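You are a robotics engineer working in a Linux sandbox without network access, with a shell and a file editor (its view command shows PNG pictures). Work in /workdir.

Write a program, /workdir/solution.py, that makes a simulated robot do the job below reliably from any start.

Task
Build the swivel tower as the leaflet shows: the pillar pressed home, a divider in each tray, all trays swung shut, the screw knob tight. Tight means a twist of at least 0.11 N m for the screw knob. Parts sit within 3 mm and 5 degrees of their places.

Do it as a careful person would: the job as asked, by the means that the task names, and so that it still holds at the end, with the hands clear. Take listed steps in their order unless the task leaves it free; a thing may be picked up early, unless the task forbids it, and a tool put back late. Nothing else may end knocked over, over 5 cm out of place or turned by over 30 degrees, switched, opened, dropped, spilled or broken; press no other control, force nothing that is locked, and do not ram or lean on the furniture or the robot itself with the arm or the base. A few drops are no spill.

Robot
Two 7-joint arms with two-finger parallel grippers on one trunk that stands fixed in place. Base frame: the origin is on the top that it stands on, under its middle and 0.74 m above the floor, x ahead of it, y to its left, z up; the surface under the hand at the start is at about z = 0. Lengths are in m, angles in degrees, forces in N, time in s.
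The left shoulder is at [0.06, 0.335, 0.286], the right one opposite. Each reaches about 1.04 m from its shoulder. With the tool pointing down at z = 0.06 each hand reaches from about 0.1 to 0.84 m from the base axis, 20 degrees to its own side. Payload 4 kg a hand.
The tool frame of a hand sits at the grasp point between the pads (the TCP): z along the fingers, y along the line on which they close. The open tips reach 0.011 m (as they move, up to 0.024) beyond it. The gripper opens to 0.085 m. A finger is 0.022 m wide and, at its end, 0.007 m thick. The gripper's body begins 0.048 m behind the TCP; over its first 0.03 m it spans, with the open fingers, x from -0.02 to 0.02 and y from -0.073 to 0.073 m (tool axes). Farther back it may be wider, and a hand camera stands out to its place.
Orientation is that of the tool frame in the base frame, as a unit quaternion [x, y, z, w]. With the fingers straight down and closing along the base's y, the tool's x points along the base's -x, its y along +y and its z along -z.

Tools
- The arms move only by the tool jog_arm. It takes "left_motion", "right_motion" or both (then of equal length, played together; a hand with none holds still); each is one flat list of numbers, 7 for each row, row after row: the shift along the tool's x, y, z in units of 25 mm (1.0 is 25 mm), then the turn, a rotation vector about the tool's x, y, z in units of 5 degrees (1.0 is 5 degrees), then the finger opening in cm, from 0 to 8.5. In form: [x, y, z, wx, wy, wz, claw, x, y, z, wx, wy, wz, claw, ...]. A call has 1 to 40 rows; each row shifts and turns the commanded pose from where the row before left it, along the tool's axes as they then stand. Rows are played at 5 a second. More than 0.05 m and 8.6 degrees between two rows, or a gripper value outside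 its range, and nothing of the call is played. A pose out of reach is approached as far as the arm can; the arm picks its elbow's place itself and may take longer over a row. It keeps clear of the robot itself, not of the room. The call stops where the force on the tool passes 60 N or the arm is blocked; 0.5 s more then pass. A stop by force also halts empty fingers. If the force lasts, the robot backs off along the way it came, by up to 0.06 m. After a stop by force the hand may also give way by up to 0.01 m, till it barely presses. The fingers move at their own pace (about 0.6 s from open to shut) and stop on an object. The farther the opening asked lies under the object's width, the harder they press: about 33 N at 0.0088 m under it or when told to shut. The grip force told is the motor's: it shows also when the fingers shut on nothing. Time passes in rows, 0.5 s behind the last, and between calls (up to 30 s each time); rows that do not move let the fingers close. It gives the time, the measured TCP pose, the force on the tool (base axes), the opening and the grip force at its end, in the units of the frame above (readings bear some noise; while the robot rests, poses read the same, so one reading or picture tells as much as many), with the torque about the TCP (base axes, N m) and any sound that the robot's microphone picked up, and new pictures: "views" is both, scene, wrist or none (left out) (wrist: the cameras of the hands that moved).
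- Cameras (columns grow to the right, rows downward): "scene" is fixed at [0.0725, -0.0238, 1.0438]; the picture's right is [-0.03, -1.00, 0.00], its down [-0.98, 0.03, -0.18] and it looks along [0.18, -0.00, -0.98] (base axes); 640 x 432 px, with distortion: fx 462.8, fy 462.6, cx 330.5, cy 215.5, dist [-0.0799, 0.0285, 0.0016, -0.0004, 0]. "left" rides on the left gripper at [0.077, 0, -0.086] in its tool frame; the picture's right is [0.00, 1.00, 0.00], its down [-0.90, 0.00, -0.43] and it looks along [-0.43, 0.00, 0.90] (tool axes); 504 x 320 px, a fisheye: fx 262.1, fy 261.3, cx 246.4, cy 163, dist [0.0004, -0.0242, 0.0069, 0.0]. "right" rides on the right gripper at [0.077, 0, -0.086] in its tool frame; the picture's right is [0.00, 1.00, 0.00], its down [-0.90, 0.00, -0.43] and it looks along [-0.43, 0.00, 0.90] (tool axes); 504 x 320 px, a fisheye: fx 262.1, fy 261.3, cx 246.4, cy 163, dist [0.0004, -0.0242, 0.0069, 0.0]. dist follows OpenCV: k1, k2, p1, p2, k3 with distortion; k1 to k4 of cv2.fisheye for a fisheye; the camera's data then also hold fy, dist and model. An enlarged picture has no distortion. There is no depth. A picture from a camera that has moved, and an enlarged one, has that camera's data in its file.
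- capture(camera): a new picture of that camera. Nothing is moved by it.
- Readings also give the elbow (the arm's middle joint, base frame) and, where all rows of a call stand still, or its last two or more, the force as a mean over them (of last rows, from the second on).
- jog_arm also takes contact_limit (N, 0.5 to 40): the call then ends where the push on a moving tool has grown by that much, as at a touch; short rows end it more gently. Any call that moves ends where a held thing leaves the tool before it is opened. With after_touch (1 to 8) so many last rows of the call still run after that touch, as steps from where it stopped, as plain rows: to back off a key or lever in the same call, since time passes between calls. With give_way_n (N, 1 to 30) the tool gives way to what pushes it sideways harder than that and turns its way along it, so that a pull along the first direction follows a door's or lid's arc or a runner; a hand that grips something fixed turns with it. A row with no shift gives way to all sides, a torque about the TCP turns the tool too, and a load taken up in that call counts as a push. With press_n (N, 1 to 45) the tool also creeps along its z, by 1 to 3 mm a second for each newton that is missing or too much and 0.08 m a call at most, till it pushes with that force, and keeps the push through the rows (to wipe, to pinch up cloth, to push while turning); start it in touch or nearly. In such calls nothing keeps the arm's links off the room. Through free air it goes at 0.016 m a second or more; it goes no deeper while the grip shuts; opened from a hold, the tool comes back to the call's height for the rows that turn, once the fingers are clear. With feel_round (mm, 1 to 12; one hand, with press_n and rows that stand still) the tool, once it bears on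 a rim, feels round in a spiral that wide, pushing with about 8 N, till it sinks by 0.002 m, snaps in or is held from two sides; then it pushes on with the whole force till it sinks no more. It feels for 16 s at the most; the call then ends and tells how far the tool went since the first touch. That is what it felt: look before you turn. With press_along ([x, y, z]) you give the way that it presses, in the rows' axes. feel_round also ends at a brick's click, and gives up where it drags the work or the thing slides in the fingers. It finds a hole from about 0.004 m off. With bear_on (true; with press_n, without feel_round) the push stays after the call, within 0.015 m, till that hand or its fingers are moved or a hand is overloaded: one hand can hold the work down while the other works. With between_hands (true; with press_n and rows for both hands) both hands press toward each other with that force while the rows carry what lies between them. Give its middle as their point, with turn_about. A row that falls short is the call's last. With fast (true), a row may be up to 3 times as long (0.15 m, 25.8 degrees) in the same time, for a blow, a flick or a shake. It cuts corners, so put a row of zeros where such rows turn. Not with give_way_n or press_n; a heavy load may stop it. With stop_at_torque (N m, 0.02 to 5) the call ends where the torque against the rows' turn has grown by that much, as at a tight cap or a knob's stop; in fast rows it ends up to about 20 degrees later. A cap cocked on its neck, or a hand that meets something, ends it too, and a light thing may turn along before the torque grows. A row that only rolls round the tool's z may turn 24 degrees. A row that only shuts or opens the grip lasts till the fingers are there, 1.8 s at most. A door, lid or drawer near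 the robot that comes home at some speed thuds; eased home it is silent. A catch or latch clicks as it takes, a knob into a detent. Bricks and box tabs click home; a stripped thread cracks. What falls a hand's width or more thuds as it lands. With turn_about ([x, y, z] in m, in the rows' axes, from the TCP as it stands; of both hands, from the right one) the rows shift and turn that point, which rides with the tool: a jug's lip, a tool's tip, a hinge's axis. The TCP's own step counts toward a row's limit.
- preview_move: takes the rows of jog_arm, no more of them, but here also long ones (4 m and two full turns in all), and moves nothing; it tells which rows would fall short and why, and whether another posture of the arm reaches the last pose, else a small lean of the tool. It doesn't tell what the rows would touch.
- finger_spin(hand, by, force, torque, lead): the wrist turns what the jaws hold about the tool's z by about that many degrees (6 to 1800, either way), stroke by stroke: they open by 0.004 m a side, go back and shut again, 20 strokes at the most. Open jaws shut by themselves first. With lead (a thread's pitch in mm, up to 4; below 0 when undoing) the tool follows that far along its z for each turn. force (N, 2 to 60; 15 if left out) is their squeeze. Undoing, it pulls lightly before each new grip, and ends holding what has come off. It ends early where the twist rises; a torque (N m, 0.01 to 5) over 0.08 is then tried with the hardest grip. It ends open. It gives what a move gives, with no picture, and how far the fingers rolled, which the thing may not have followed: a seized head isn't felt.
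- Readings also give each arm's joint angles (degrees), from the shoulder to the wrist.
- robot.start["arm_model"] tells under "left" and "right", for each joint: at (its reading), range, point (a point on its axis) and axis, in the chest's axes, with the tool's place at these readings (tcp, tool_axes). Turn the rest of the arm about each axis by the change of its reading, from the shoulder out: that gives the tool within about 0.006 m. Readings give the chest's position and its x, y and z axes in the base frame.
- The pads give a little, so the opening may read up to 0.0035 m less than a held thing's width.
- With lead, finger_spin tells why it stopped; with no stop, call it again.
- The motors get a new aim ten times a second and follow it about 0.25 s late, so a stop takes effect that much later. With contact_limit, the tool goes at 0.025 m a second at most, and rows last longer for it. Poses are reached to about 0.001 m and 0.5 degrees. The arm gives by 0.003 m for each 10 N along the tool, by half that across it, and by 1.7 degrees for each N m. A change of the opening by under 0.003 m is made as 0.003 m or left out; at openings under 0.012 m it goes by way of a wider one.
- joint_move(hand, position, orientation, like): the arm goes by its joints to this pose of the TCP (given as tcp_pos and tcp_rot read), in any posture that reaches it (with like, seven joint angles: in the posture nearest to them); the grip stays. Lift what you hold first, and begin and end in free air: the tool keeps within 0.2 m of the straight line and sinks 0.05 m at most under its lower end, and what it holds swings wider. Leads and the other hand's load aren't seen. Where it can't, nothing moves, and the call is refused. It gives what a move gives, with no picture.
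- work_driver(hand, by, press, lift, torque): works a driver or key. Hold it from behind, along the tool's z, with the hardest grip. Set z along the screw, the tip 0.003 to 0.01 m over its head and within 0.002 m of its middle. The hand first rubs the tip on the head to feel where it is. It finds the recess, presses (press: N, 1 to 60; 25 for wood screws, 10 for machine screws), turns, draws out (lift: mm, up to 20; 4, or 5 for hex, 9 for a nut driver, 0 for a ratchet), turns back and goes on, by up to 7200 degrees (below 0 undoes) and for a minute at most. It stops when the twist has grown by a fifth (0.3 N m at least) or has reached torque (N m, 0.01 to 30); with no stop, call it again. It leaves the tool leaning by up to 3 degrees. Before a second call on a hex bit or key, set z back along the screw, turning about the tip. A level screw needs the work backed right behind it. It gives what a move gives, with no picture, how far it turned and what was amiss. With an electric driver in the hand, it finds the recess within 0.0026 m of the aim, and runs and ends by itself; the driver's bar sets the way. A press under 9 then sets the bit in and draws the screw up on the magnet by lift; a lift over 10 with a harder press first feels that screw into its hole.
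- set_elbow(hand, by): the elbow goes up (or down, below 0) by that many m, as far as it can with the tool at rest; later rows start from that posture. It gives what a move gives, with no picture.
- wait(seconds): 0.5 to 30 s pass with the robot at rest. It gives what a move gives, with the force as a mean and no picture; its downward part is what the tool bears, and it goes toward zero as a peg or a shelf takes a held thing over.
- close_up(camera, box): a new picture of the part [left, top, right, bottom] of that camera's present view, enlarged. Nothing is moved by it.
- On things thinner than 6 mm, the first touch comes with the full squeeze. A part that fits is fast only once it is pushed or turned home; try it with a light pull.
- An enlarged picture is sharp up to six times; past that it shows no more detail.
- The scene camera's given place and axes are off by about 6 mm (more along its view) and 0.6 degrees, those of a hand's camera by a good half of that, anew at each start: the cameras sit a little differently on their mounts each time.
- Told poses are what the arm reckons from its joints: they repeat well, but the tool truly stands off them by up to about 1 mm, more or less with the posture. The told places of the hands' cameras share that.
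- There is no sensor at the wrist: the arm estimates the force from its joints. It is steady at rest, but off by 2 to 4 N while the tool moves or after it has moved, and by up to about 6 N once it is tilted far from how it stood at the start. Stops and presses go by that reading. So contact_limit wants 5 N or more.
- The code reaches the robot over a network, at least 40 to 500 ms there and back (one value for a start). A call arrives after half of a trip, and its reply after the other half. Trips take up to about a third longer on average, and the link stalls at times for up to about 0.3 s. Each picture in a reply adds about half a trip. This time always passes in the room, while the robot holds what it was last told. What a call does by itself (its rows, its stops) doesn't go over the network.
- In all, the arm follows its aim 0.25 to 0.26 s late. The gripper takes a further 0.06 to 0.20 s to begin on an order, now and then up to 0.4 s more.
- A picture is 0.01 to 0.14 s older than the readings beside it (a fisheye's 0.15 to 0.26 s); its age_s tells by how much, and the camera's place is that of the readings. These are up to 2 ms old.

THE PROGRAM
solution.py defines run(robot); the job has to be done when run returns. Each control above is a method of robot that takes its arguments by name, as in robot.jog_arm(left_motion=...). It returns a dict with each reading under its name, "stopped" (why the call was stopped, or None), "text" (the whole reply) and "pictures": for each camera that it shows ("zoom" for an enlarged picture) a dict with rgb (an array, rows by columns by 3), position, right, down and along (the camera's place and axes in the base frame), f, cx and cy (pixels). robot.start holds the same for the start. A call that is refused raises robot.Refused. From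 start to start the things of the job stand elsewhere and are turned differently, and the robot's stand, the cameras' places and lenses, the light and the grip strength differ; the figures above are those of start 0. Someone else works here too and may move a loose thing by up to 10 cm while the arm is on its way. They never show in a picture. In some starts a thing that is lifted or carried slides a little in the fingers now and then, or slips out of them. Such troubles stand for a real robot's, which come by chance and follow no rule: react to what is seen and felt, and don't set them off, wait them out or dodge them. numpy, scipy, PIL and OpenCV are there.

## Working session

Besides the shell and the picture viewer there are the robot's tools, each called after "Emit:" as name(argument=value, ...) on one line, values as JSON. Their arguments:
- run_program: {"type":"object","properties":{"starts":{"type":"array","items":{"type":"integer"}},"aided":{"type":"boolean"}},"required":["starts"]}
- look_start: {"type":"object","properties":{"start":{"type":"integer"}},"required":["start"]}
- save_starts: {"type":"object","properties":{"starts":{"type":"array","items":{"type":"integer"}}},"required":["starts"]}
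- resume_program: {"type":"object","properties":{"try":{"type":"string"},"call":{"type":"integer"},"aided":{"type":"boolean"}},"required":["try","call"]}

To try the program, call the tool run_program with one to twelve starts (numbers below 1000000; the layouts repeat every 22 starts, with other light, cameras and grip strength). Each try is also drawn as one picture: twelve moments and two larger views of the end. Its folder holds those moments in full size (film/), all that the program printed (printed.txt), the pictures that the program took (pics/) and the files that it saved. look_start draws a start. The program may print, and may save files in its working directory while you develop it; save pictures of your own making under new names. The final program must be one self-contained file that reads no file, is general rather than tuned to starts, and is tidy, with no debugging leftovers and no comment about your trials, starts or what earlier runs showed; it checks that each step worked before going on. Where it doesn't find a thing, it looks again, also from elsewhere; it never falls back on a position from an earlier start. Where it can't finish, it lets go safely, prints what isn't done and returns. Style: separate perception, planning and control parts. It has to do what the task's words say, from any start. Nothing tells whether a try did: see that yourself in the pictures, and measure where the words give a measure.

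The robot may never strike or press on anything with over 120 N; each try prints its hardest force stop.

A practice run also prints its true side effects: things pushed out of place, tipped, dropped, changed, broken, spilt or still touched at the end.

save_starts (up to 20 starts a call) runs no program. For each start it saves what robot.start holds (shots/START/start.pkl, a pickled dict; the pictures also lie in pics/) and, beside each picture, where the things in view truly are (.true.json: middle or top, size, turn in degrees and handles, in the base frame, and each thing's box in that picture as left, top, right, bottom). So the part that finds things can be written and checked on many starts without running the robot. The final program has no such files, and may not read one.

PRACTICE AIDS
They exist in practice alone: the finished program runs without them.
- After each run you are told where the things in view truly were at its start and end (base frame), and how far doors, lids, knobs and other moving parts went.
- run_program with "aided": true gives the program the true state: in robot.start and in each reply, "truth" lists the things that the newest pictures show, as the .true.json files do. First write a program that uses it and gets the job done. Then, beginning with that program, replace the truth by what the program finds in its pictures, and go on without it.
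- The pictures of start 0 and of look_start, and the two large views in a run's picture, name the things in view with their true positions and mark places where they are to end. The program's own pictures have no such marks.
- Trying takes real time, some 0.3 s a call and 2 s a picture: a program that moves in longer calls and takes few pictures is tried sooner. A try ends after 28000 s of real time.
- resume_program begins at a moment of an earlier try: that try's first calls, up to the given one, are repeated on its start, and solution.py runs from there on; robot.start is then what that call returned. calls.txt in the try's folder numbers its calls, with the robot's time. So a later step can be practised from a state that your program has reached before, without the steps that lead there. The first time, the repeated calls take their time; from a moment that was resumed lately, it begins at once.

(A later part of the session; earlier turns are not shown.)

Emit:
run_program(starts=[20,21,108,109,135,136,137,138,139,140,141,142])

```text
start 20: the program ran to its end; ended at 660 s after 376 calls; force stops 0; side effects: none; picture: runs/039_start20/film.png
truly, at the start (base frame, m): tower foot middle [0.276, 0.043, 0.076], turned -86.0 degrees; blue round tray middle [0.209, -0.162, 0.012], turned -163.0 degrees; white divider middle [0.48, -0.133, 0.018], turned 0.0 degrees; green round tray middle [0.231, 0.337, 0.012], turned -91.0 degrees; white divider middle [0.48, -0.159, 0.018], turned 0.0 degrees; yellow round tray middle [0.33, -0.19, 0.012], turned -170.0 degrees; white divider middle [0.48, -0.185, 0.018], turned 0.0 degrees; orange round tray middle [0.254, 0.202, 0.012], turned -63.0 degrees; white divider middle [0.48, -0.211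, 0.018], turned 0.0 degrees; red round tray middle [0.463, 0.231, 0.012], turned -88.0 degrees; white divider middle [0.48, -0.237, 0.018], turned 0.0 degrees; tower lid middle [0.456, 0.074, 0.012], turned 109.0 degrees; white pillar middle [0.475, -0.03, 0.068], turned -90.0 degrees; screw knob middle [0.112, 0.048, 0.011], turned 44.0 degrees; jute twine reel middle [0.395, 0.315, 0.022], turned -90.0 degrees; big cardboard bundle middle [0.465, 0.57, 0.018], turned -90.0 degrees
truly, at the end (base frame, m): tower foot middle [0.281, 0.056, 0.076], turned -102.0 degrees; blue round tray middle [0.278, 0.05, 0.027], turned -102.0 degrees; green round tray middle [0.277, 0.05, 0.051], turned -102.0 degrees; yellow round tray middle [0.277, 0.05, 0.075], turned -102.0 degrees; orange round tray middle [0.277, 0.05, 0.099], turned -102.0 degrees; red round tray middle [0.277, 0.05, 0.123], turned -102.0 degrees; white divider middle [0.271, 0.052, 0.124], turned 78.0 degrees; tower lid middle [0.284, 0.057, 0.148], turned -102.0 degrees; white pillar middle [0.281, 0.1, 0.08], turned -118.0 degrees; screw knob middle [0.322, 0.041, 0.154], turned 107.0 degrees; big cardboard bundle middle [0.465, 0.57, 0.018], turned -90.0 degrees; jute twine reel middle [0.395, 0.315, 0.022], turned -90.0 degrees; leaflet middle [0.639, 0.01, 0.133], turned -90.0 degrees; black thread reel middle [0.225, -0.29, 0.017], turned -90.0 degrees; sloping panel middle [0.355, -0.337, 0.043], turned -90.0 degrees
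The tower is built.

start 21: the program ran to its end; ended at 737 s after 412 calls; force stops 0; side effects: none; picture: runs/039_start21/film.png
truly, at the start (base frame, m): tower foot middle [0.3, 0.565, 0.076], turned -87.0 degrees; blue round tray middle [0.141, 0.567, 0.012], turned -56.0 degrees; white divider middle [0.48, 0.367, 0.018], turned 0.0 degrees; green round tray middle [0.05, 0.753, 0.012], turned 98.0 degrees; white divider middle [0.48, 0.341, 0.018], turned 0.0 degrees; yellow round tray middle [0.307, 0.422, 0.012], turned 94.0 degrees; white divider middle [0.48, 0.315, 0.018], turned 0.0 degrees; orange round tray middle [0.221, 0.731, 0.012], turned 97.0 degrees; white divider middle [0.48, 0.289, 0.018], turned 0.0 degrees; red round tray middle [0.392, 0.714, 0.012], turned 8.0 degrees; white divider middle [0.48, 0.263, 0.018], turned 0.0 degrees; tower lid middle [0.446, 0.573, 0.012], turned -82.0 degrees; white pillar middle [0.475, 0.47, 0.068], turned -90.0 degrees; screw knob middle [0.58, 0.259, 0.011], turned -5.0 degrees; sloping panel middle [0.355, 0.061, 0.043], turned -90.0 degrees; sloping panel middle [0.355, 0.095, 0.043], turned -90.0 degrees
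truly, at the end (base frame, m): tower foot middle [0.3, 0.571, 0.076], turned -92.0 degrees; blue round tray middle [0.298, 0.565, 0.027], turned -92.0 degrees; green round tray middle [0.298, 0.565, 0.051], turned -92.0 degrees; yellow round tray middle [0.298, 0.565, 0.075], turned -92.0 degrees; orange round tray middle [0.298, 0.565, 0.099], turned -91.0 degrees; red round tray middle [0.298, 0.565, 0.123], turned -91.0 degrees; tower lid middle [0.302, 0.573, 0.148], turned -92.0 degrees; white pillar middle [0.292, 0.614, 0.08], turned -62.0 degrees; screw knob middle [0.343, 0.564, 0.154], turned -47.0 degrees; medium slotted panel middle [0.47, -0.1, 0.03], turned -90.0 degrees; tall slotted panel middle [0.504, -0.1, 0.037], turned -90.0 degrees; low slotted panel middle [0.436, -0.1, 0.023], turned -90.0 degrees; leaflet middle [0.639, -0.1, 0.133], turned -90.0 degrees; leaflet middle [0.639, 0.51, 0.133], turned -90.0 degrees; grooved base middle [0.3, -0.1, 0.008], turned -90.0 degrees; jute twine reel middle [0.395, 0.815, 0.022], turned -90.0 degrees
green tray: the left arm fell short: stopped in row 3 (left hand): the held thing left the tool; the commanded pose is now the measured one
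The tower is built.

start 108: the program ran to its end; ended at 760 s after 387 calls; force stops 0; side effects: none; picture: runs/039_start108/film.png
truly, at the start (base frame, m): tower foot middle [0.276, 0.043, 0.076], turned -86.0 degrees; blue round tray middle [0.209, -0.162, 0.012], turned -163.0 degrees; white divider middle [0.48, -0.133, 0.018], turned 0.0 degrees; green round tray middle [0.231, 0.336, 0.012], turned -91.0 degrees; white divider middle [0.48, -0.159, 0.018], turned 0.0 degrees; yellow round tray middle [0.33, -0.19, 0.012], turned -170.0 degrees; white divider middle [0.48, -0.185, 0.018], turned 0.0 degrees; orange round tray middle [0.254, 0.202, 0.012], turned -63.0 degrees; white divider middle [0.48, -0.211, 0.018], turned 0.0 degrees; red round tray middle [0.463, 0.231, 0.012], turned -88.0 degrees; white divider middle [0.48, -0.237, 0.018], turned 0.0 degrees; tower lid middle [0.456, 0.074, 0.012], turned 109.0 degrees; white pillar middle [0.475, -0.03, 0.068], turned -90.0 degrees; screw knob middle [0.112, 0.048, 0.011], turned 44.0 degrees; jute twine reel middle [0.395, 0.315, 0.022], turned -90.0 degrees; leaflet middle [0.639, 0.01, 0.133], turned -90.0 degrees
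truly, at the end (base frame, m): tower foot middle [0.279, 0.056, 0.076], turned -104.0 degrees; blue round tray middle [0.275, 0.051, 0.027], turned -103.0 degrees; green round tray middle [0.275, 0.051, 0.051], turned -103.0 degrees; yellow round tray middle [0.275, 0.051, 0.075], turned -103.0 degrees; orange round tray middle [0.275, 0.051, 0.099], turned -103.0 degrees; red round tray middle [0.275, 0.051, 0.123], turned -103.0 degrees; tower lid middle [0.282, 0.058, 0.148], turned -104.0 degrees; white pillar middle [0.281, 0.1, 0.08], turned -74.0 degrees; screw knob middle [0.32, 0.04, 0.154], turned 45.0 degrees; sloping panel middle [0.355, -0.439, 0.043], turned -90.0 degrees; sloping panel middle [0.355, -0.405, 0.043], turned -90.0 degrees; sloping panel middle [0.355, -0.371, 0.043], turned -90.0 degrees; sloping panel middle [0.355, -0.337, 0.043], turned -90.0 degrees; orange pot lid middle [0.49, -0.428, 0.013], turned -90.0 degrees; medium slotted panel middle [0.47, -0.6, 0.03], turned -90.0 degrees; tall slotted panel middle [0.504, -0.6, 0.037], turned -90.0 degrees
red tray: the fingers closed to 0.0 mm
The tower is built.

start 109: the program ran to its end; ended at 630 s after 362 calls; force stops 0; side effects: none; picture: runs/039_start109/film.png
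truly, at the start (base frame, m): tower foot middle [0.3, 0.565, 0.076], turned -87.0 degrees; blue round tray middle [0.141, 0.567, 0.012], turned -56.0 degrees; white divider middle [0.48, 0.367, 0.018], turned 0.0 degrees; green round tray middle [0.05, 0.753, 0.012], turned 98.0 degrees; white divider middle [0.48, 0.341, 0.018], turned 0.0 degrees; yellow round tray middle [0.307, 0.422, 0.012], turned 94.0 degrees; white divider middle [0.48, 0.315, 0.018], turned 0.0 degrees; orange round tray middle [0.221, 0.731, 0.012], turned 97.0 degrees; white divider middle [0.48, 0.289, 0.018], turned 0.0 degrees; red round tray middle [0.392, 0.714, 0.012], turned 8.0 degrees; white divider middle [0.48, 0.263, 0.018], turned 0.0 degrees; tower lid middle [0.446, 0.573, 0.012], turned -82.0 degrees; white pillar middle [0.475, 0.47, 0.068], turned -90.0 degrees; screw knob middle [0.58, 0.259, 0.011], turned -5.0 degrees; sloping panel middle [0.355, 0.095, 0.043], turned -90.0 degrees; sloping panel middle [0.355, 0.061, 0.043], turned -90.0 degrees
truly, at the end (base frame, m): tower foot middle [0.306, 0.576, 0.076], turned -98.0 degrees; blue round tray middle [0.303, 0.57, 0.027], turned -98.0 degrees; green round tray middle [0.302, 0.57, 0.051], turned -98.0 degrees; yellow round tray middle [0.303, 0.57, 0.075], turned -98.0 degrees; orange round tray middle [0.303, 0.57, 0.099], turned -98.0 degrees; red round tray middle [0.303, 0.57, 0.123], turned -98.0 degrees; tower lid middle [0.308, 0.578, 0.148], turned -97.0 degrees; white pillar middle [0.302, 0.62, 0.08], turned -68.0 degrees; screw knob middle [0.347, 0.564, 0.154], turned -54.0 degrees; medium slotted panel middle [0.47, -0.1, 0.03], turned -90.0 degrees; tall slotted panel middle [0.504, -0.1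, 0.037], turned -90.0 degrees; low slotted panel middle [0.436, -0.1, 0.023], turned -90.0 degrees; leaflet middle [0.639, -0.1, 0.133], turned -90.0 degrees; leaflet middle [0.639, 0.51, 0.133], turned -90.0 degrees; jute twine reel middle [0.395, 0.815, 0.022], turned -90.0 degrees; grooved base middle [0.3, -0.1, 0.008], turned -90.0 degrees
The tower is built.

start 135: the program ran to its end; ended at 699 s after 389 calls; force stops 0; side effects: none; picture: runs/039_start135/film.png
truly, at the start (base frame, m): tower foot middle [0.262, -0.054, 0.076], turned 74.0 degrees; blue round tray middle [0.186, -0.24, 0.012], turned 156.0 degrees; white divider middle [0.48, -0.233, 0.018], turned 0.0 degrees; green round tray middle [0.261, 0.223, 0.012], turned -100.0 degrees; white divider middle [0.48, -0.259, 0.018], turned 0.0 degrees; yellow round tray middle [0.35, -0.295, 0.012], turned 79.0 degrees; white divider middle [0.48, -0.285, 0.018], turned 0.0 degrees; orange round tray middle [0.248, 0.105, 0.012], turned -84.0 degrees; white divider middle [0.48, -0.311, 0.018], turned 0.0 degrees; red round tray middle [0.462, 0.104, 0.012], turned -92.0 degrees; white divider middle [0.48, -0.337, 0.018], turned 0.0 degrees; tower lid middle [0.414, -0.014, 0.012], turned -87.0 degrees; white pillar middle [0.475, -0.13, 0.068], turned -90.0 degrees; screw knob middle [0.574, -0.347, 0.011], turned -66.0 degrees; jute twine reel middle [0.395, 0.215, 0.022], turned -90.0 degrees; leaflet middle [0.644, -0.088, 0.133], turned -90.0 degrees
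truly, at the end (base frame, m): tower foot middle [0.26, -0.056, 0.076], turned 68.0 degrees; blue round tray middle [0.264, -0.051, 0.027], turned 68.0 degrees; green round tray middle [0.265, -0.051, 0.051], turned 68.0 degrees; yellow round tray middle [0.265, -0.051, 0.075], turned 68.0 degrees; orange round tray middle [0.265, -0.051, 0.099], turned 68.0 degrees; white divider middle [0.27, -0.055, 0.1], turned 68.0 degrees; red round tray middle [0.265, -0.051, 0.123], turned 68.0 degrees; white divider middle [0.27, -0.055, 0.124], turned 68.0 degrees; tower lid middle [0.257, -0.058, 0.148], turned 68.0 degrees; white pillar middle [0.253, -0.099, 0.08], turned -112.0 degrees; screw knob middle [0.222, -0.034, 0.154], turned 151.0 degrees; jute twine reel middle [0.395, 0.215, 0.022], turned -90.0 degrees; big cardboard bundle middle [0.465, 0.47, 0.018], turned -90.0 degrees; black thread reel middle [0.225, -0.39, 0.017], turned -90.0 degrees
The tower is built.

start 136: the program ran to its end; ended at 618 s after 361 calls; force stops 0; side effects: none; picture: runs/039_start136/film.png
truly, at the start (base frame, m): tower foot middle [0.206, -0.118, 0.076], turned -79.0 degrees; blue round tray middle [0.029, -0.191, 0.012], turned 8.0 degrees; white divider middle [0.43, -0.283, 0.018], turned 0.0 degrees; green round tray middle [0.053, 0.129, 0.012], turned -84.0 degrees; white divider middle [0.43, -0.309, 0.018], turned 0.0 degrees; yellow round tray middle [0.232, -0.299, 0.012], turned -139.0 degrees; white divider middle [0.43, -0.335, 0.018], turned 0.0 degrees; orange round tray middle [0.206, 0.03, 0.012], turned 106.0 degrees; white divider middle [0.43, -0.361, 0.018], turned 0.0 degrees; red round tray middle [0.376, 0.076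, 0.012], turned -90.0 degrees; white divider middle [0.43, -0.387, 0.018], turned 0.0 degrees; tower lid middle [0.403, -0.076, 0.012], turned 103.0 degrees; white pillar middle [0.425, -0.18, 0.068], turned -90.0 degrees; screw knob middle [0.36, -0.247, 0.011], turned 98.0 degrees; yellow pot lid middle [0.44, -0.498, 0.013], turned -90.0 degrees; sloping panel middle [0.305, -0.487, 0.043], turned -90.0 degrees
truly, at the end (base frame, m): tower foot middle [0.215, -0.113, 0.076], turned -91.0 degrees; blue round tray middle [0.212, -0.118, 0.027], turned -92.0 degrees; green round tray middle [0.212, -0.118, 0.051], turned -92.0 degrees; yellow round tray middle [0.212, -0.118, 0.075], turned -92.0 degrees; orange round tray middle [0.212, -0.118, 0.099], turned -92.0 degrees; red round tray middle [0.212, -0.118, 0.123], turned -91.0 degrees; tower lid middle [0.217, -0.109, 0.148], turned -92.0 degrees; white pillar middle [0.207, -0.069, 0.08], turned -121.0 degrees; screw knob middle [0.258, -0.12, 0.154], turned -159.0 degrees; leaflet middle [0.589, -0.14, 0.133], turned -90.0 degrees; jute twine reel middle [0.345, 0.165, 0.022], turned -90.0 degrees; black thread reel middle [0.175, -0.44, 0.017], turned -90.0 degrees; grooved base middle [0.25, -0.75, 0.008], turned -90.0 degrees; sloping panel middle [0.305, -0.487, 0.043], turned -90.0 degrees
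The tower is built.

start 137: the program ran to its end; ended at 728 s after 391 calls; force stops 0; side effects: none; picture: runs/039_start137/film.png
truly, at the start (base frame, m): tower foot middle [0.298, 0.027, 0.076], turned -98.0 degrees; blue round tray middle [0.175, -0.141, 0.012], turned -101.0 degrees; white divider middle [0.48, -0.133, 0.018], turned 0.0 degrees; green round tray middle [0.215, 0.33, 0.012], turned -7.0 degrees; white divider middle [0.48, -0.159, 0.018], turned 0.0 degrees; yellow round tray middle [0.333, -0.188, 0.012], turned -142.0 degrees; white divider middle [0.48, -0.185, 0.018], turned 0.0 degrees; orange round tray middle [0.229, 0.173, 0.012], turned -83.0 degrees; white divider middle [0.48, -0.211, 0.018], turned 0.0 degrees; red round tray middle [0.414, 0.194, 0.012], turned -96.0 degrees; white divider middle [0.48, -0.237, 0.018], turned 0.0 degrees; tower lid middle [0.457, 0.068, 0.012], turned -100.0 degrees; white pillar middle [0.475, -0.03, 0.068], turned -90.0 degrees; screw knob middle [0.161, 0.057, 0.011], turned -24.0 degrees; leaflet middle [0.639, 0.01, 0.133], turned -90.0 degrees; jute twine reel middle [0.395, 0.315, 0.022], turned -90.0 degrees
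truly, at the end (base frame, m): tower foot middle [0.299, 0.028, 0.076], turned -104.0 degrees; blue round tray middle [0.295, 0.023, 0.027], turned -104.0 degrees; green round tray middle [0.295, 0.023, 0.051], turned -104.0 degrees; yellow round tray middle [0.295, 0.023, 0.075], turned -104.0 degrees; white divider middle [0.289, 0.025, 0.076], turned 76.0 degrees; orange round tray middle [0.295, 0.023, 0.099], turned -104.0 degrees; red round tray middle [0.295, 0.023, 0.123], turned -104.0 degrees; tower lid middle [0.302, 0.03, 0.148], turned -103.0 degrees; white pillar middle [0.3, 0.072, 0.08], turned -104.0 degrees; screw knob middle [0.339, 0.012, 0.154], turned 9.0 degrees; big cardboard bundle middle [0.465, 0.57, 0.018], turned -90.0 degrees; leaflet middle [0.639, 0.01, 0.133], turned -90.0 degrees; jute twine reel middle [0.395, 0.315, 0.022], turned -90.0 degrees; black thread reel middle [0.225, -0.29, 0.017], turned -90.0 degrees; sloping panel middle [0.355, -0.337, 0.043], turned -90.0 degrees; sloping panel middle [0.355, -0.371, 0.043], turned -90.0 degrees
divider of the yellow tray: it does not sit right
The tower is built.

start 138: the program ran to its end; ended at 845 s after 465 calls; force stops 0; side effects: none; picture: runs/039_start138/film.png
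truly, at the start (base frame, m): tower foot middle [0.31, 0.252, 0.076], turned -92.0 degrees; blue round tray middle [0.184, 0.1, 0.012], turned 32.0 degrees; white divider middle [0.48, 0.067, 0.018], turned 0.0 degrees; green round tray middle [0.299, 0.47, 0.012], turned 180.0 degrees; white divider middle [0.48, 0.041, 0.018], turned 0.0 degrees; yellow round tray middle [0.344, 0.101, 0.012], turned -146.0 degrees; white divider middle [0.48, 0.015, 0.018], turned 0.0 degrees; orange round tray middle [0.157, 0.424, 0.012], turned -177.0 degrees; white divider middle [0.48, -0.011, 0.018], turned 0.0 degrees; red round tray middle [0.418, 0.404, 0.012], turned 98.0 degrees; white divider middle [0.48, -0.037, 0.018], turned 0.0 degrees; tower lid middle [0.446, 0.281, 0.012], turned -90.0 degrees; white pillar middle [0.475, 0.17, 0.068], turned -90.0 degrees; screw knob middle [0.182, 0.308, 0.011], turned -176.0 degrees; jute twine reel middle [0.395, 0.515, 0.022], turned -90.0 degrees; sloping panel middle [0.355, -0.137, 0.043], turned -90.0 degrees
truly, at the end (base frame, m): tower foot middle [0.314, 0.254, 0.076], turned -95.0 degrees; blue round tray middle [0.311, 0.248, 0.027], turned -96.0 degrees; green round tray middle [0.311, 0.248, 0.051], turned -96.0 degrees; yellow round tray middle [0.311, 0.248, 0.075], turned -96.0 degrees; orange round tray middle [0.311, 0.248, 0.099], turned -96.0 degrees; red round tray middle [0.311, 0.248, 0.123], turned -95.0 degrees; tower lid middle [0.317, 0.257, 0.148], turned -95.0 degrees; white pillar middle [0.309, 0.298, 0.08], turned -80.0 degrees; screw knob middle [0.356, 0.244, 0.154], turned -19.0 degrees; tall slotted panel middle [0.504, -0.4, 0.037], turned -90.0 degrees; medium slotted panel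 middle [0.47, -0.4, 0.03], turned -90.0 degrees; low slotted panel middle [0.436, -0.4, 0.023], turned -90.0 degrees; sloping panel middle [0.355, -0.239, 0.043], turned -90.0 degrees; leaflet middle [0.639, -0.4, 0.133], turned -90.0 degrees; sloping panel middle [0.355, -0.205, 0.043], turned -90.0 degrees; orange pot lid middle [0.49, -0.228, 0.013], turned -90.0 degrees
green tray: its sleeve caught on the rod
The tower is built.

start 139: the program ran to its end; ended at 900 s after 459 calls; force stops 0; side effects: none; picture: runs/039_start139/film.png
truly, at the start (base frame, m): tower foot middle [0.24, -0.056, 0.076], turned 93.0 degrees; blue round tray middle [0.255, -0.21, 0.012], turned -177.0 degrees; white divider middle [0.48, -0.233, 0.018], turned 0.0 degrees; green round tray middle [0.168, 0.214, 0.012], turned 66.0 degrees; white divider middle [0.48, -0.259, 0.018], turned 0.0 degrees; yellow round tray middle [0.372, -0.171, 0.012], turned 4.0 degrees; white divider middle [0.48, -0.285, 0.018], turned 0.0 degrees; orange round tray middle [0.188, 0.081, 0.012], turned 70.0 degrees; white divider middle [0.48, -0.311, 0.018], turned 0.0 degrees; red round tray middle [0.432, 0.133, 0.012], turned -86.0 degrees; white divider middle [0.48, -0.337, 0.018], turned 0.0 degrees; tower lid middle [0.392, 0.0, 0.012], turned -110.0 degrees; white pillar middle [0.475, -0.13, 0.068], turned -90.0 degrees; screw knob middle [0.361, -0.277, 0.011], turned -109.0 degrees; jute twine reel middle [0.395, 0.215, 0.022], turned -90.0 degrees; sloping panel middle [0.355, -0.437, 0.043], turned -90.0 degrees
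truly, at the end (base frame, m): tower foot middle [0.24, -0.06, 0.076], turned 90.0 degrees; blue round tray middle [0.243, -0.054, 0.027], turned 90.0 degrees; green round tray middle [0.243, -0.054, 0.051], turned 90.0 degrees; yellow round tray middle [0.243, -0.054, 0.075], turned 90.0 degrees; orange round tray middle [0.243, -0.054, 0.099], turned 90.0 degrees; red round tray middle [0.243, -0.054, 0.123], turned 90.0 degrees; tower lid middle [0.238, -0.063, 0.148], turned 90.0 degrees; white pillar middle [0.25, -0.103, 0.08], turned -105.0 degrees; screw knob middle [0.197, -0.054, 0.154], turned 72.0 degrees; sloping panel middle [0.355, -0.539, 0.043], turned -90.0 degrees; sloping panel middle [0.355, -0.505, 0.043], turned -90.0 degrees; sloping panel middle [0.355, -0.471, 0.043], turned -90.0 degrees; sloping panel middle [0.355, -0.437, 0.043], turned -90.0 degrees; low slotted panel middle [0.436, -0.7, 0.023], turned -90.0 degrees; medium slotted panel middle [0.47, -0.7, 0.03], turned -90.0 degrees; grooved base middle [0.3, -0.7, 0.008], turned -90.0 degrees
orange tray: the right arm fell short: stopped in row 4 (right hand): the held thing left the tool; the commanded pose is now the measured one
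divider of the orange tray: the right arm fell short: stopped in row 4 (right hand): the held thing left the tool; the commanded pose is now the measured one
divider of the orange tray: the right arm fell short: stopped in row 1 (right hand): the held thing left the tool; the commanded pose is now the measured one
The tower is built.

start 140: the program ran to its end; ended at 754 s after 424 calls; force stops 0; side effects: none; picture: runs/039_start140/film.png
truly, at the start (base frame, m): tower foot middle [0.189, -0.108, 0.076], turned 2.0 degrees; blue round tray middle [0.217, -0.262, 0.012], turned -66.0 degrees; white divider middle [0.48, -0.233, 0.018], turned 0.0 degrees; green round tray middle [0.16, 0.229, 0.012], turned -82.0 degrees; white divider middle [0.48, -0.259, 0.018], turned 0.0 degrees; yellow round tray middle [0.369, -0.314, 0.012], turned -10.0 degrees; white divider middle [0.48, -0.285, 0.018], turned 0.0 degrees; orange round tray middle [0.294, 0.073, 0.012], turned -87.0 degrees; white divider middle [0.48, -0.311, 0.018], turned 0.0 degrees; red round tray middle [0.462, 0.119, 0.012], turned 119.0 degrees; white divider middle [0.48, -0.337, 0.018], turned 0.0 degrees; tower lid middle [0.365, -0.117, 0.012], turned -5.0 degrees; white pillar middle [0.475, -0.13, 0.068], turned -90.0 degrees; screw knob middle [0.642, -0.365, 0.011], turned 84.0 degrees; jute twine reel middle [0.395, 0.215, 0.022], turned -90.0 degrees; leaflet middle [0.639, -0.09, 0.133], turned -90.0 degrees
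truly, at the end (base frame, m): tower foot middle [0.187, -0.108, 0.076], turned -9.0 degrees; blue round tray middle [0.192, -0.112, 0.027], turned -8.0 degrees; green round tray middle [0.193, -0.112, 0.051], turned -8.0 degrees; yellow round tray middle [0.192, -0.112, 0.075], turned -9.0 degrees; orange round tray middle [0.192, -0.112, 0.099], turned -9.0 degrees; red round tray middle [0.192, -0.112, 0.123], turned -9.0 degrees; tower lid middle [0.184, -0.106, 0.148], turned -9.0 degrees; white pillar middle [0.143, -0.111, 0.08], turned -132.0 degrees; screw knob middle [0.199, -0.067, 0.154], turned -89.0 degrees; sloping panel middle [0.355, -0.437, 0.043], turned -90.0 degrees; sloping panel middle [0.355, -0.471, 0.043], turned -90.0 degrees; yellow pot lid middle [0.49, -0.448, 0.013], turned -90.0 degrees; sloping panel middle [0.355, -0.505, 0.043], turned -90.0 degrees; sloping panel middle [0.355, -0.539, 0.043], turned -90.0 degrees; orange pot lid middle [0.49, -0.528, 0.013], turned -90.0 degrees; black thread reel middle [0.225, -0.39, 0.017], turned -90.0 degrees
pillar: the left arm fell short: stopped (left hand): the held thing left the tool; the commanded pose is now the measured one
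divider of the green tray: it does not sit right
The tower is built.

start 141: the program ran to its end; ended at 777 s after 373 calls; force stops 0; side effects: none; picture: runs/039_start141/film.png
truly, at the start (base frame, m): tower foot middle [0.279, -0.303, 0.076], turned 13.0 degrees; blue round tray middle [0.094, -0.457, 0.012], turned -33.0 degrees; white divider middle [0.48, -0.433, 0.018], turned 0.0 degrees; green round tray middle [0.26, 0.029, 0.012], turned -176.0 degrees; white divider middle [0.48, -0.459, 0.018], turned 0.0 degrees; yellow round tray middle [0.354, -0.466, 0.012], turned -172.0 degrees; white divider middle [0.48, -0.485, 0.018], turned 0.0 degrees; orange round tray middle [0.213, -0.141, 0.012], turned -93.0 degrees; white divider middle [0.48, -0.511, 0.018], turned 0.0 degrees; red round tray middle [0.482, -0.089, 0.012], turned 175.0 degrees; white divider middle [0.48, -0.537, 0.018], turned 0.0 degrees; tower lid middle [0.44, -0.225, 0.012], turned -100.0 degrees; white pillar middle [0.475, -0.33, 0.068], turned -90.0 degrees; screw knob middle [0.229, -0.492, 0.011], turned 90.0 degrees; sloping panel middle [0.355, -0.637, 0.043], turned -90.0 degrees; yellow pot lid middle [0.49, -0.648, 0.013], turned -90.0 degrees
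truly, at the end (base frame, m): tower foot middle [0.274, -0.301, 0.076], turned 5.0 degrees; blue round tray middle [0.281, -0.303, 0.027], turned 4.0 degrees; green round tray middle [0.281, -0.303, 0.051], turned 4.0 degrees; yellow round tray middle [0.281, -0.303, 0.075], turned 4.0 degrees; orange round tray middle [0.281, -0.303, 0.099], turned 4.0 degrees; red round tray middle [0.281, -0.303, 0.123], turned 4.0 degrees; tower lid middle [0.271, -0.299, 0.148], turned 4.0 degrees; white pillar middle [0.232, -0.314, 0.08], turned -176.0 degrees; screw knob middle [0.277, -0.258, 0.154], turned -101.0 degrees; sloping panel middle [0.355, -0.637, 0.043], turned -90.0 degrees; sloping panel middle [0.355, -0.671, 0.043], turned -90.0 degrees; yellow pot lid middle [0.49, -0.648, 0.013], turned -90.0 degrees; jute twine reel middle [0.395, 0.015, 0.022], turned -90.0 degrees; sloping panel middle [0.355, -0.705, 0.043], turned -90.0 degrees; black thread reel middle [0.225, -0.59, 0.017], turned -90.0 degrees; leaflet middle [0.643, -0.248, 0.133], turned -90.0 degrees
The tower is built.

start 142: the program ran to its end; ended at 744 s after 418 calls; force stops 0; side effects: none; picture: runs/039_start142/film.png
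truly, at the start (base frame, m): tower foot middle [0.236, -0.008, 0.076], turned -77.0 degrees; blue round tray middle [0.067, -0.183, 0.012], turned -48.0 degrees; white divider middle [0.43, -0.183, 0.018], turned 0.0 degrees; green round tray middle [0.183, 0.285, 0.012], turned -100.0 degrees; white divider middle [0.43, -0.209, 0.018], turned 0.0 degrees; yellow round tray middle [0.258, -0.155, 0.012], turned 76.0 degrees; white divider middle [0.43, -0.235, 0.018], turned 0.0 degrees; orange round tray middle [0.216, 0.151, 0.012], turned -90.0 degrees; white divider middle [0.43, -0.261, 0.018], turned 0.0 degrees; red round tray middle [0.365, 0.182, 0.012], turned -83.0 degrees; white divider middle [0.43, -0.287, 0.018], turned 0.0 degrees; tower lid middle [0.404, 0.046, 0.012], turned -76.0 degrees; white pillar middle [0.425, -0.08, 0.068], turned -90.0 degrees; screw knob middle [0.179, -0.262, 0.011], turned 13.0 degrees; leaflet middle [0.585, -0.055, 0.133], turned -89.0 degrees; jute twine reel middle [0.345, 0.265, 0.022], turned -90.0 degrees
truly, at the end (base frame, m): tower foot middle [0.24, -0.005, 0.076], turned -75.0 degrees; blue round tray middle [0.239, -0.012, 0.027], turned -76.0 degrees; green round tray middle [0.24, -0.012, 0.051], turned -75.0 degrees; yellow round tray middle [0.24, -0.012, 0.075], turned -75.0 degrees; orange round tray middle [0.24, -0.012, 0.099], turned -75.0 degrees; red round tray middle [0.239, -0.012, 0.123], turned -76.0 degrees; tower lid middle [0.241, -0.002, 0.148], turned -75.0 degrees; white pillar middle [0.221, 0.034, 0.08], turned -106.0 degrees; screw knob middle [0.283, 0.0, 0.154], turned 59.0 degrees; sloping panel middle [0.305, -0.489, 0.043], turned -90.0 degrees; medium slotted panel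 middle [0.42, -0.65, 0.03], turned -90.0 degrees; low slotted panel middle [0.386, -0.65, 0.023], turned -90.0 degrees; tall slotted panel middle [0.454, -0.65, 0.037], turned -90.0 degrees; sloping panel middle [0.305, -0.455, 0.043], turned -90.0 degrees; sloping panel middle [0.305, -0.421, 0.043], turned -90.0 degrees; grooved base middle [0.25, -0.65, 0.008], turned -90.0 degrees
blue tray: the fingers met something on their way
green tray: its sleeve caught on the rod
green tray: its sleeve caught on the rod
The tower is built.
```

View /workdir/runs/039_start20/film.png

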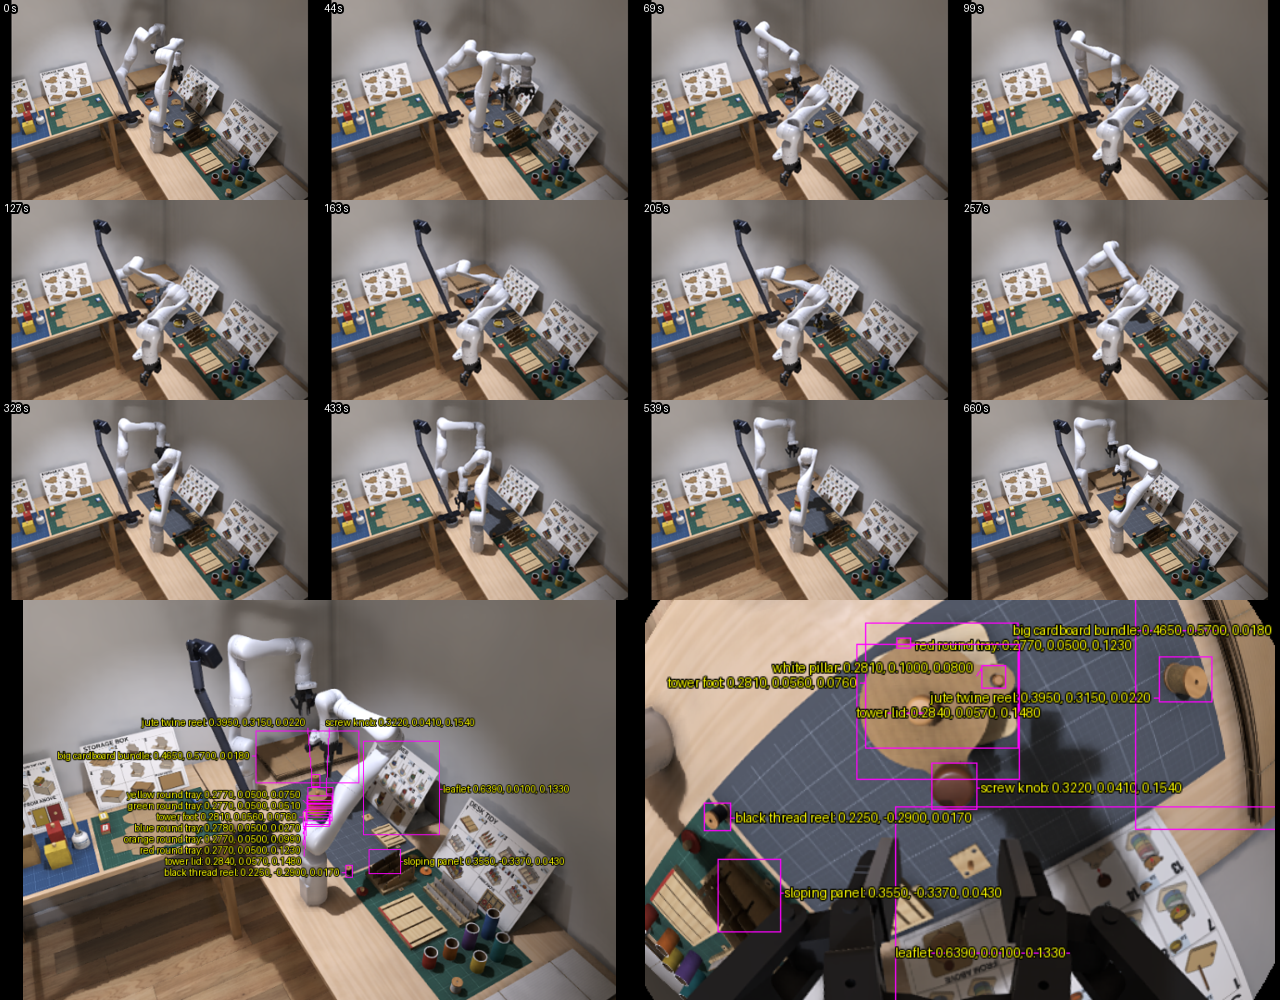

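View /workdir/runs/039_start21/film.png

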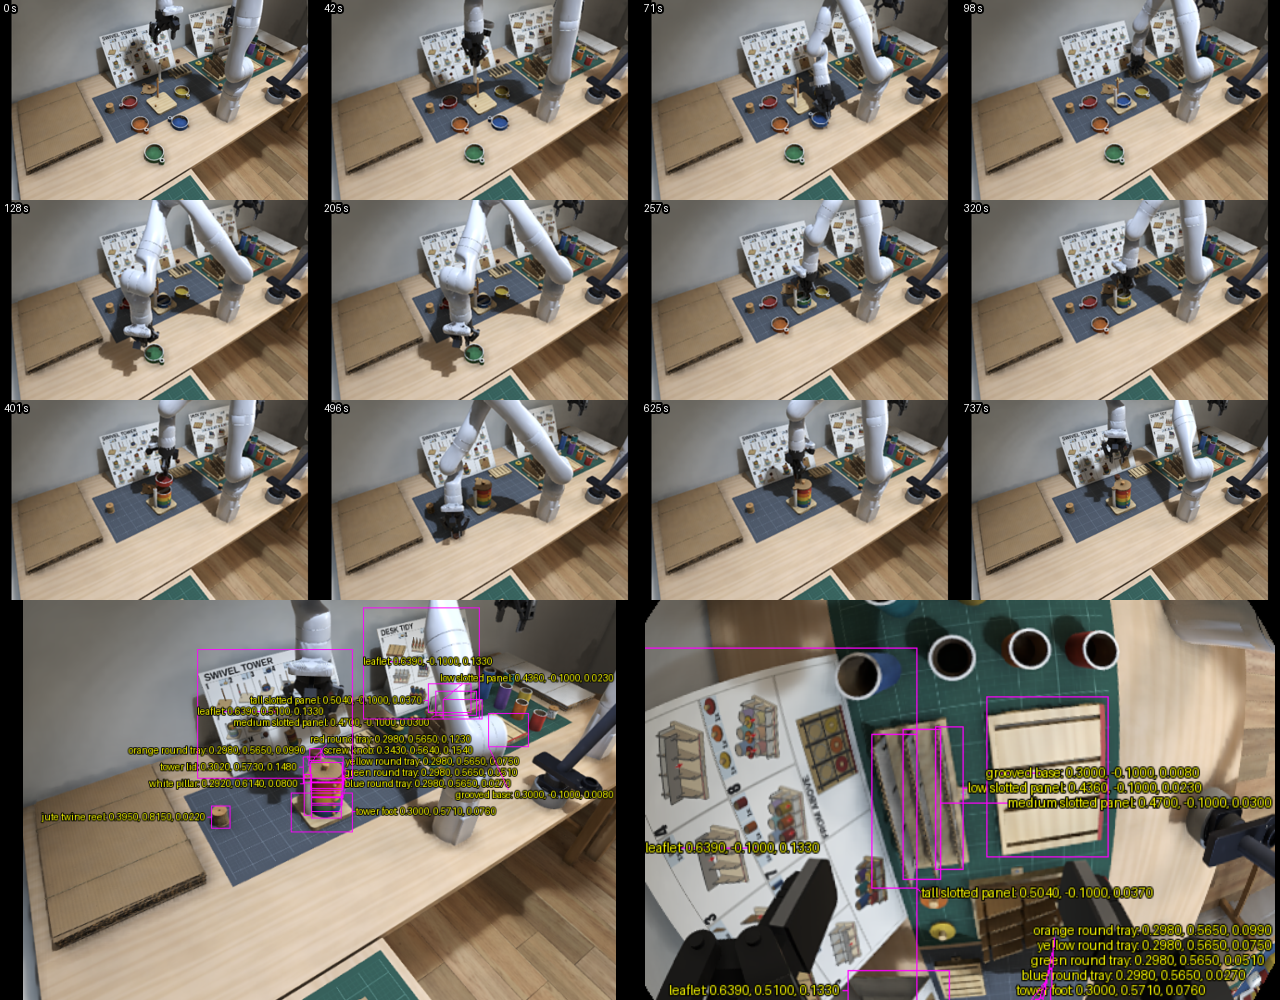

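```bash
cd /workdir; ls runs/039_start139 runs/039_start139/film; ls runs/039_start139/pics | wc -l; head -5 runs/039_start139/calls.txt | cut -c1-250
```

```text
runs/039_start139:
calls.txt
film
film.png
pics
printed.txt
solution.py

runs/039_start139/film:
00_0s.png
01_43s.png
02_86s.png
03_114s.png
04_150s.png
05_187s.png
06_260s.png
07_339s.png
08_443s.png
09_562s.png
10_770s.png
11_900s.png
226
1 2.2 s jog_arm
2 2.4 s capture
3 2.6 s capture
4 5.7 s jog_arm
5 5.8 s capture
```

```bash
cd /workdir; ls runs/039_start20/pics | grep png | tr '\n' ' '; echo; cat runs/039_start20/pics/$(ls runs/039_start20/pics | grep json | sed -n 20p); echo; sed -n 40,100p runs/039_start20/calls.txt | tr '\n' ';'
```

```text
000_left.png 000_right.png 000_scene.png 002_left.png 003_right.png 006_left.png 007_right.png 009_left.png 010_right.png 018_zoom.png 027_left.png 029_zoom.png 038_zoom.png 042_zoom.png 051_left.png 053_zoom.png 057_zoom.png 065_zoom.png 067_zoom.png 076_left.png 078_zoom.png 088_zoom.png 094_zoom.png 097_zoom.png 105_left.png 107_zoom.png 110_zoom.png 117_zoom.png 120_zoom.png 128_left.png 130_zoom.png 133_zoom.png 139_zoom.png 141_zoom.png 153_left.png 155_zoom.png 158_zoom.png 165_zoom.png 167_zoom.png 175_left.png 177_zoom.png 181_zoom.png 186_zoom.png 189_zoom.png 196_left.png 198_zoom.png 202_zoom.png 208_zoom.png 212_zoom.png 219_right.png 221_zoom.png 225_zoom.png 230_zoom.png 233_zoom.png 241_left.png 243_zoom.png 246_zoom.png 252_zoom.png 256_zoom.png 263_right.png 265_zoom.png 268_zoom.png 274_zoom.png 277_zoom.png 285_left.png 287_zoom.png 290_zoom.png 294_zoom.png 298_zoom.png 304_zoom.png 311_zoom.png 319_right.png 321_zoom.png 328_zoom.png 337_right.png 346_right.png 356_right.png 364_right.png 373_right.png 381_right.png 390_right.png 400_right.png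 402_right.png 404_right.png 406_right.png 408_right.png 416_right.png 418_right.png 
{"position": [0.2735, -0.0853, 0.2474], "right": [-0.9981, -0.0615, -0.0028], "down": [-0.0372, 0.5654, 0.824], "along": [-0.0491, 0.8225, -0.5666], "f": 262.1, "cx": 246.4, "cy": 163.0, "fy": 261.3, "dist": [0.0004, -0.0242, 0.0069, 0.0], "model": "fisheye", "age_s": 0.231}
40 81.5 s jog_arm;41 81.6 s capture;42 83.3 s jog_arm;43 83.4 s close_up;44 84.8 s jog_arm;45 87.3 s jog_arm;46 87.4 s close_up;47 92.8 s jog_arm;48 94.7 s jog_arm;49 95.7 s jog_arm;50 97.3 s jog_arm;51 98.9 s jog_arm;52 99.0 s close_up;53 103.7 s jog_arm;54 103.8 s close_up;55 104.9 s jog_arm;56 106.5 s jog_arm;57 107.4 s jog_arm;58 108.8 s jog_arm;59 110.0 s jog_arm;60 113.8 s jog_arm;61 113.9 s capture;62 115.7 s jog_arm;63 115.8 s close_up;64 117.5 s jog_arm;65 120.3 s jog_arm;66 121.5 s jog_arm;67 123.4 s jog_arm;68 125.1 s jog_arm;69 127.0 s jog_arm;70 129.3 s jog_arm;71 129.4 s close_up;72 131.8 s jog_arm;73 132.8 s jog_arm;74 134.1 s jog_arm;75 135.6 s jog_arm;76 135.6 s close_up;77 143.3 s jog_arm;78 143.4 s close_up;79 144.7 s jog_arm;80 146.2 s jog_arm;81 147.2 s jog_arm;82 148.6 s jog_arm;83 149.7 s jog_arm;84 152.5 s jog_arm;85 152.5 s capture;86 154.2 s jog_arm;87 154.2 s close_up;88 155.8 s jog_arm;89 158.4 s jog_arm;90 158.5 s close_up;91 163.0 s jog_arm;92 165.0 s jog_arm;93 166.0 s jog_arm;94 167.4 s jog_arm;95 168.8 s jog_arm;96 168.9 s close_up;97 173.6 s jog_arm;98 173.6 s close_up;99 174.7 s jog_arm;100 176.3 s jog_arm;
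```

```bash
cd /workdir/dev; cat > fin.py <<'E'
import sys,glob,cv2,numpy as np,os
rows=[]
for s in sys.argv[2:]:
    fs=sorted(glob.glob(f'../runs/{sys.argv[1]}_start{s}/pics/*.png'),key=lambda f:int(os.path.basename(f).split('_')[0]))
    z=['zoom' in f for f in fs]
    pick=[fs[i-2] for i in range(12,len(fs)) if not z[i] and z[i-1] and z[i-2] and z[i-3]]
    t=[]
    for f in pick[1:15]:
        im=cv2.imread(f); h,w=im.shape[:2]; k=125/max(h,w); im=cv2.resize(im,None,fx=k,fy=k,interpolation=cv2.INTER_AREA)
        c=np.zeros((125,125,3),np.uint8); c[:im.shape[0],:im.shape[1]]=im[:125,:125]
        cv2.putText(c,s+':'+os.path.basename(f)[:3],(2,10),0,0.35,(0,255,255),1); t.append(c)
    t+=[np.zeros((125,125,3),np.uint8)]*(14-len(t)); rows.append(np.hstack(t))
cv2.imwrite('v.png',np.vstack(rows))
E
python3 fin.py 039 20 21 108 109 135 136 137 138 139 140 141 142
```

```text
(no output)
```

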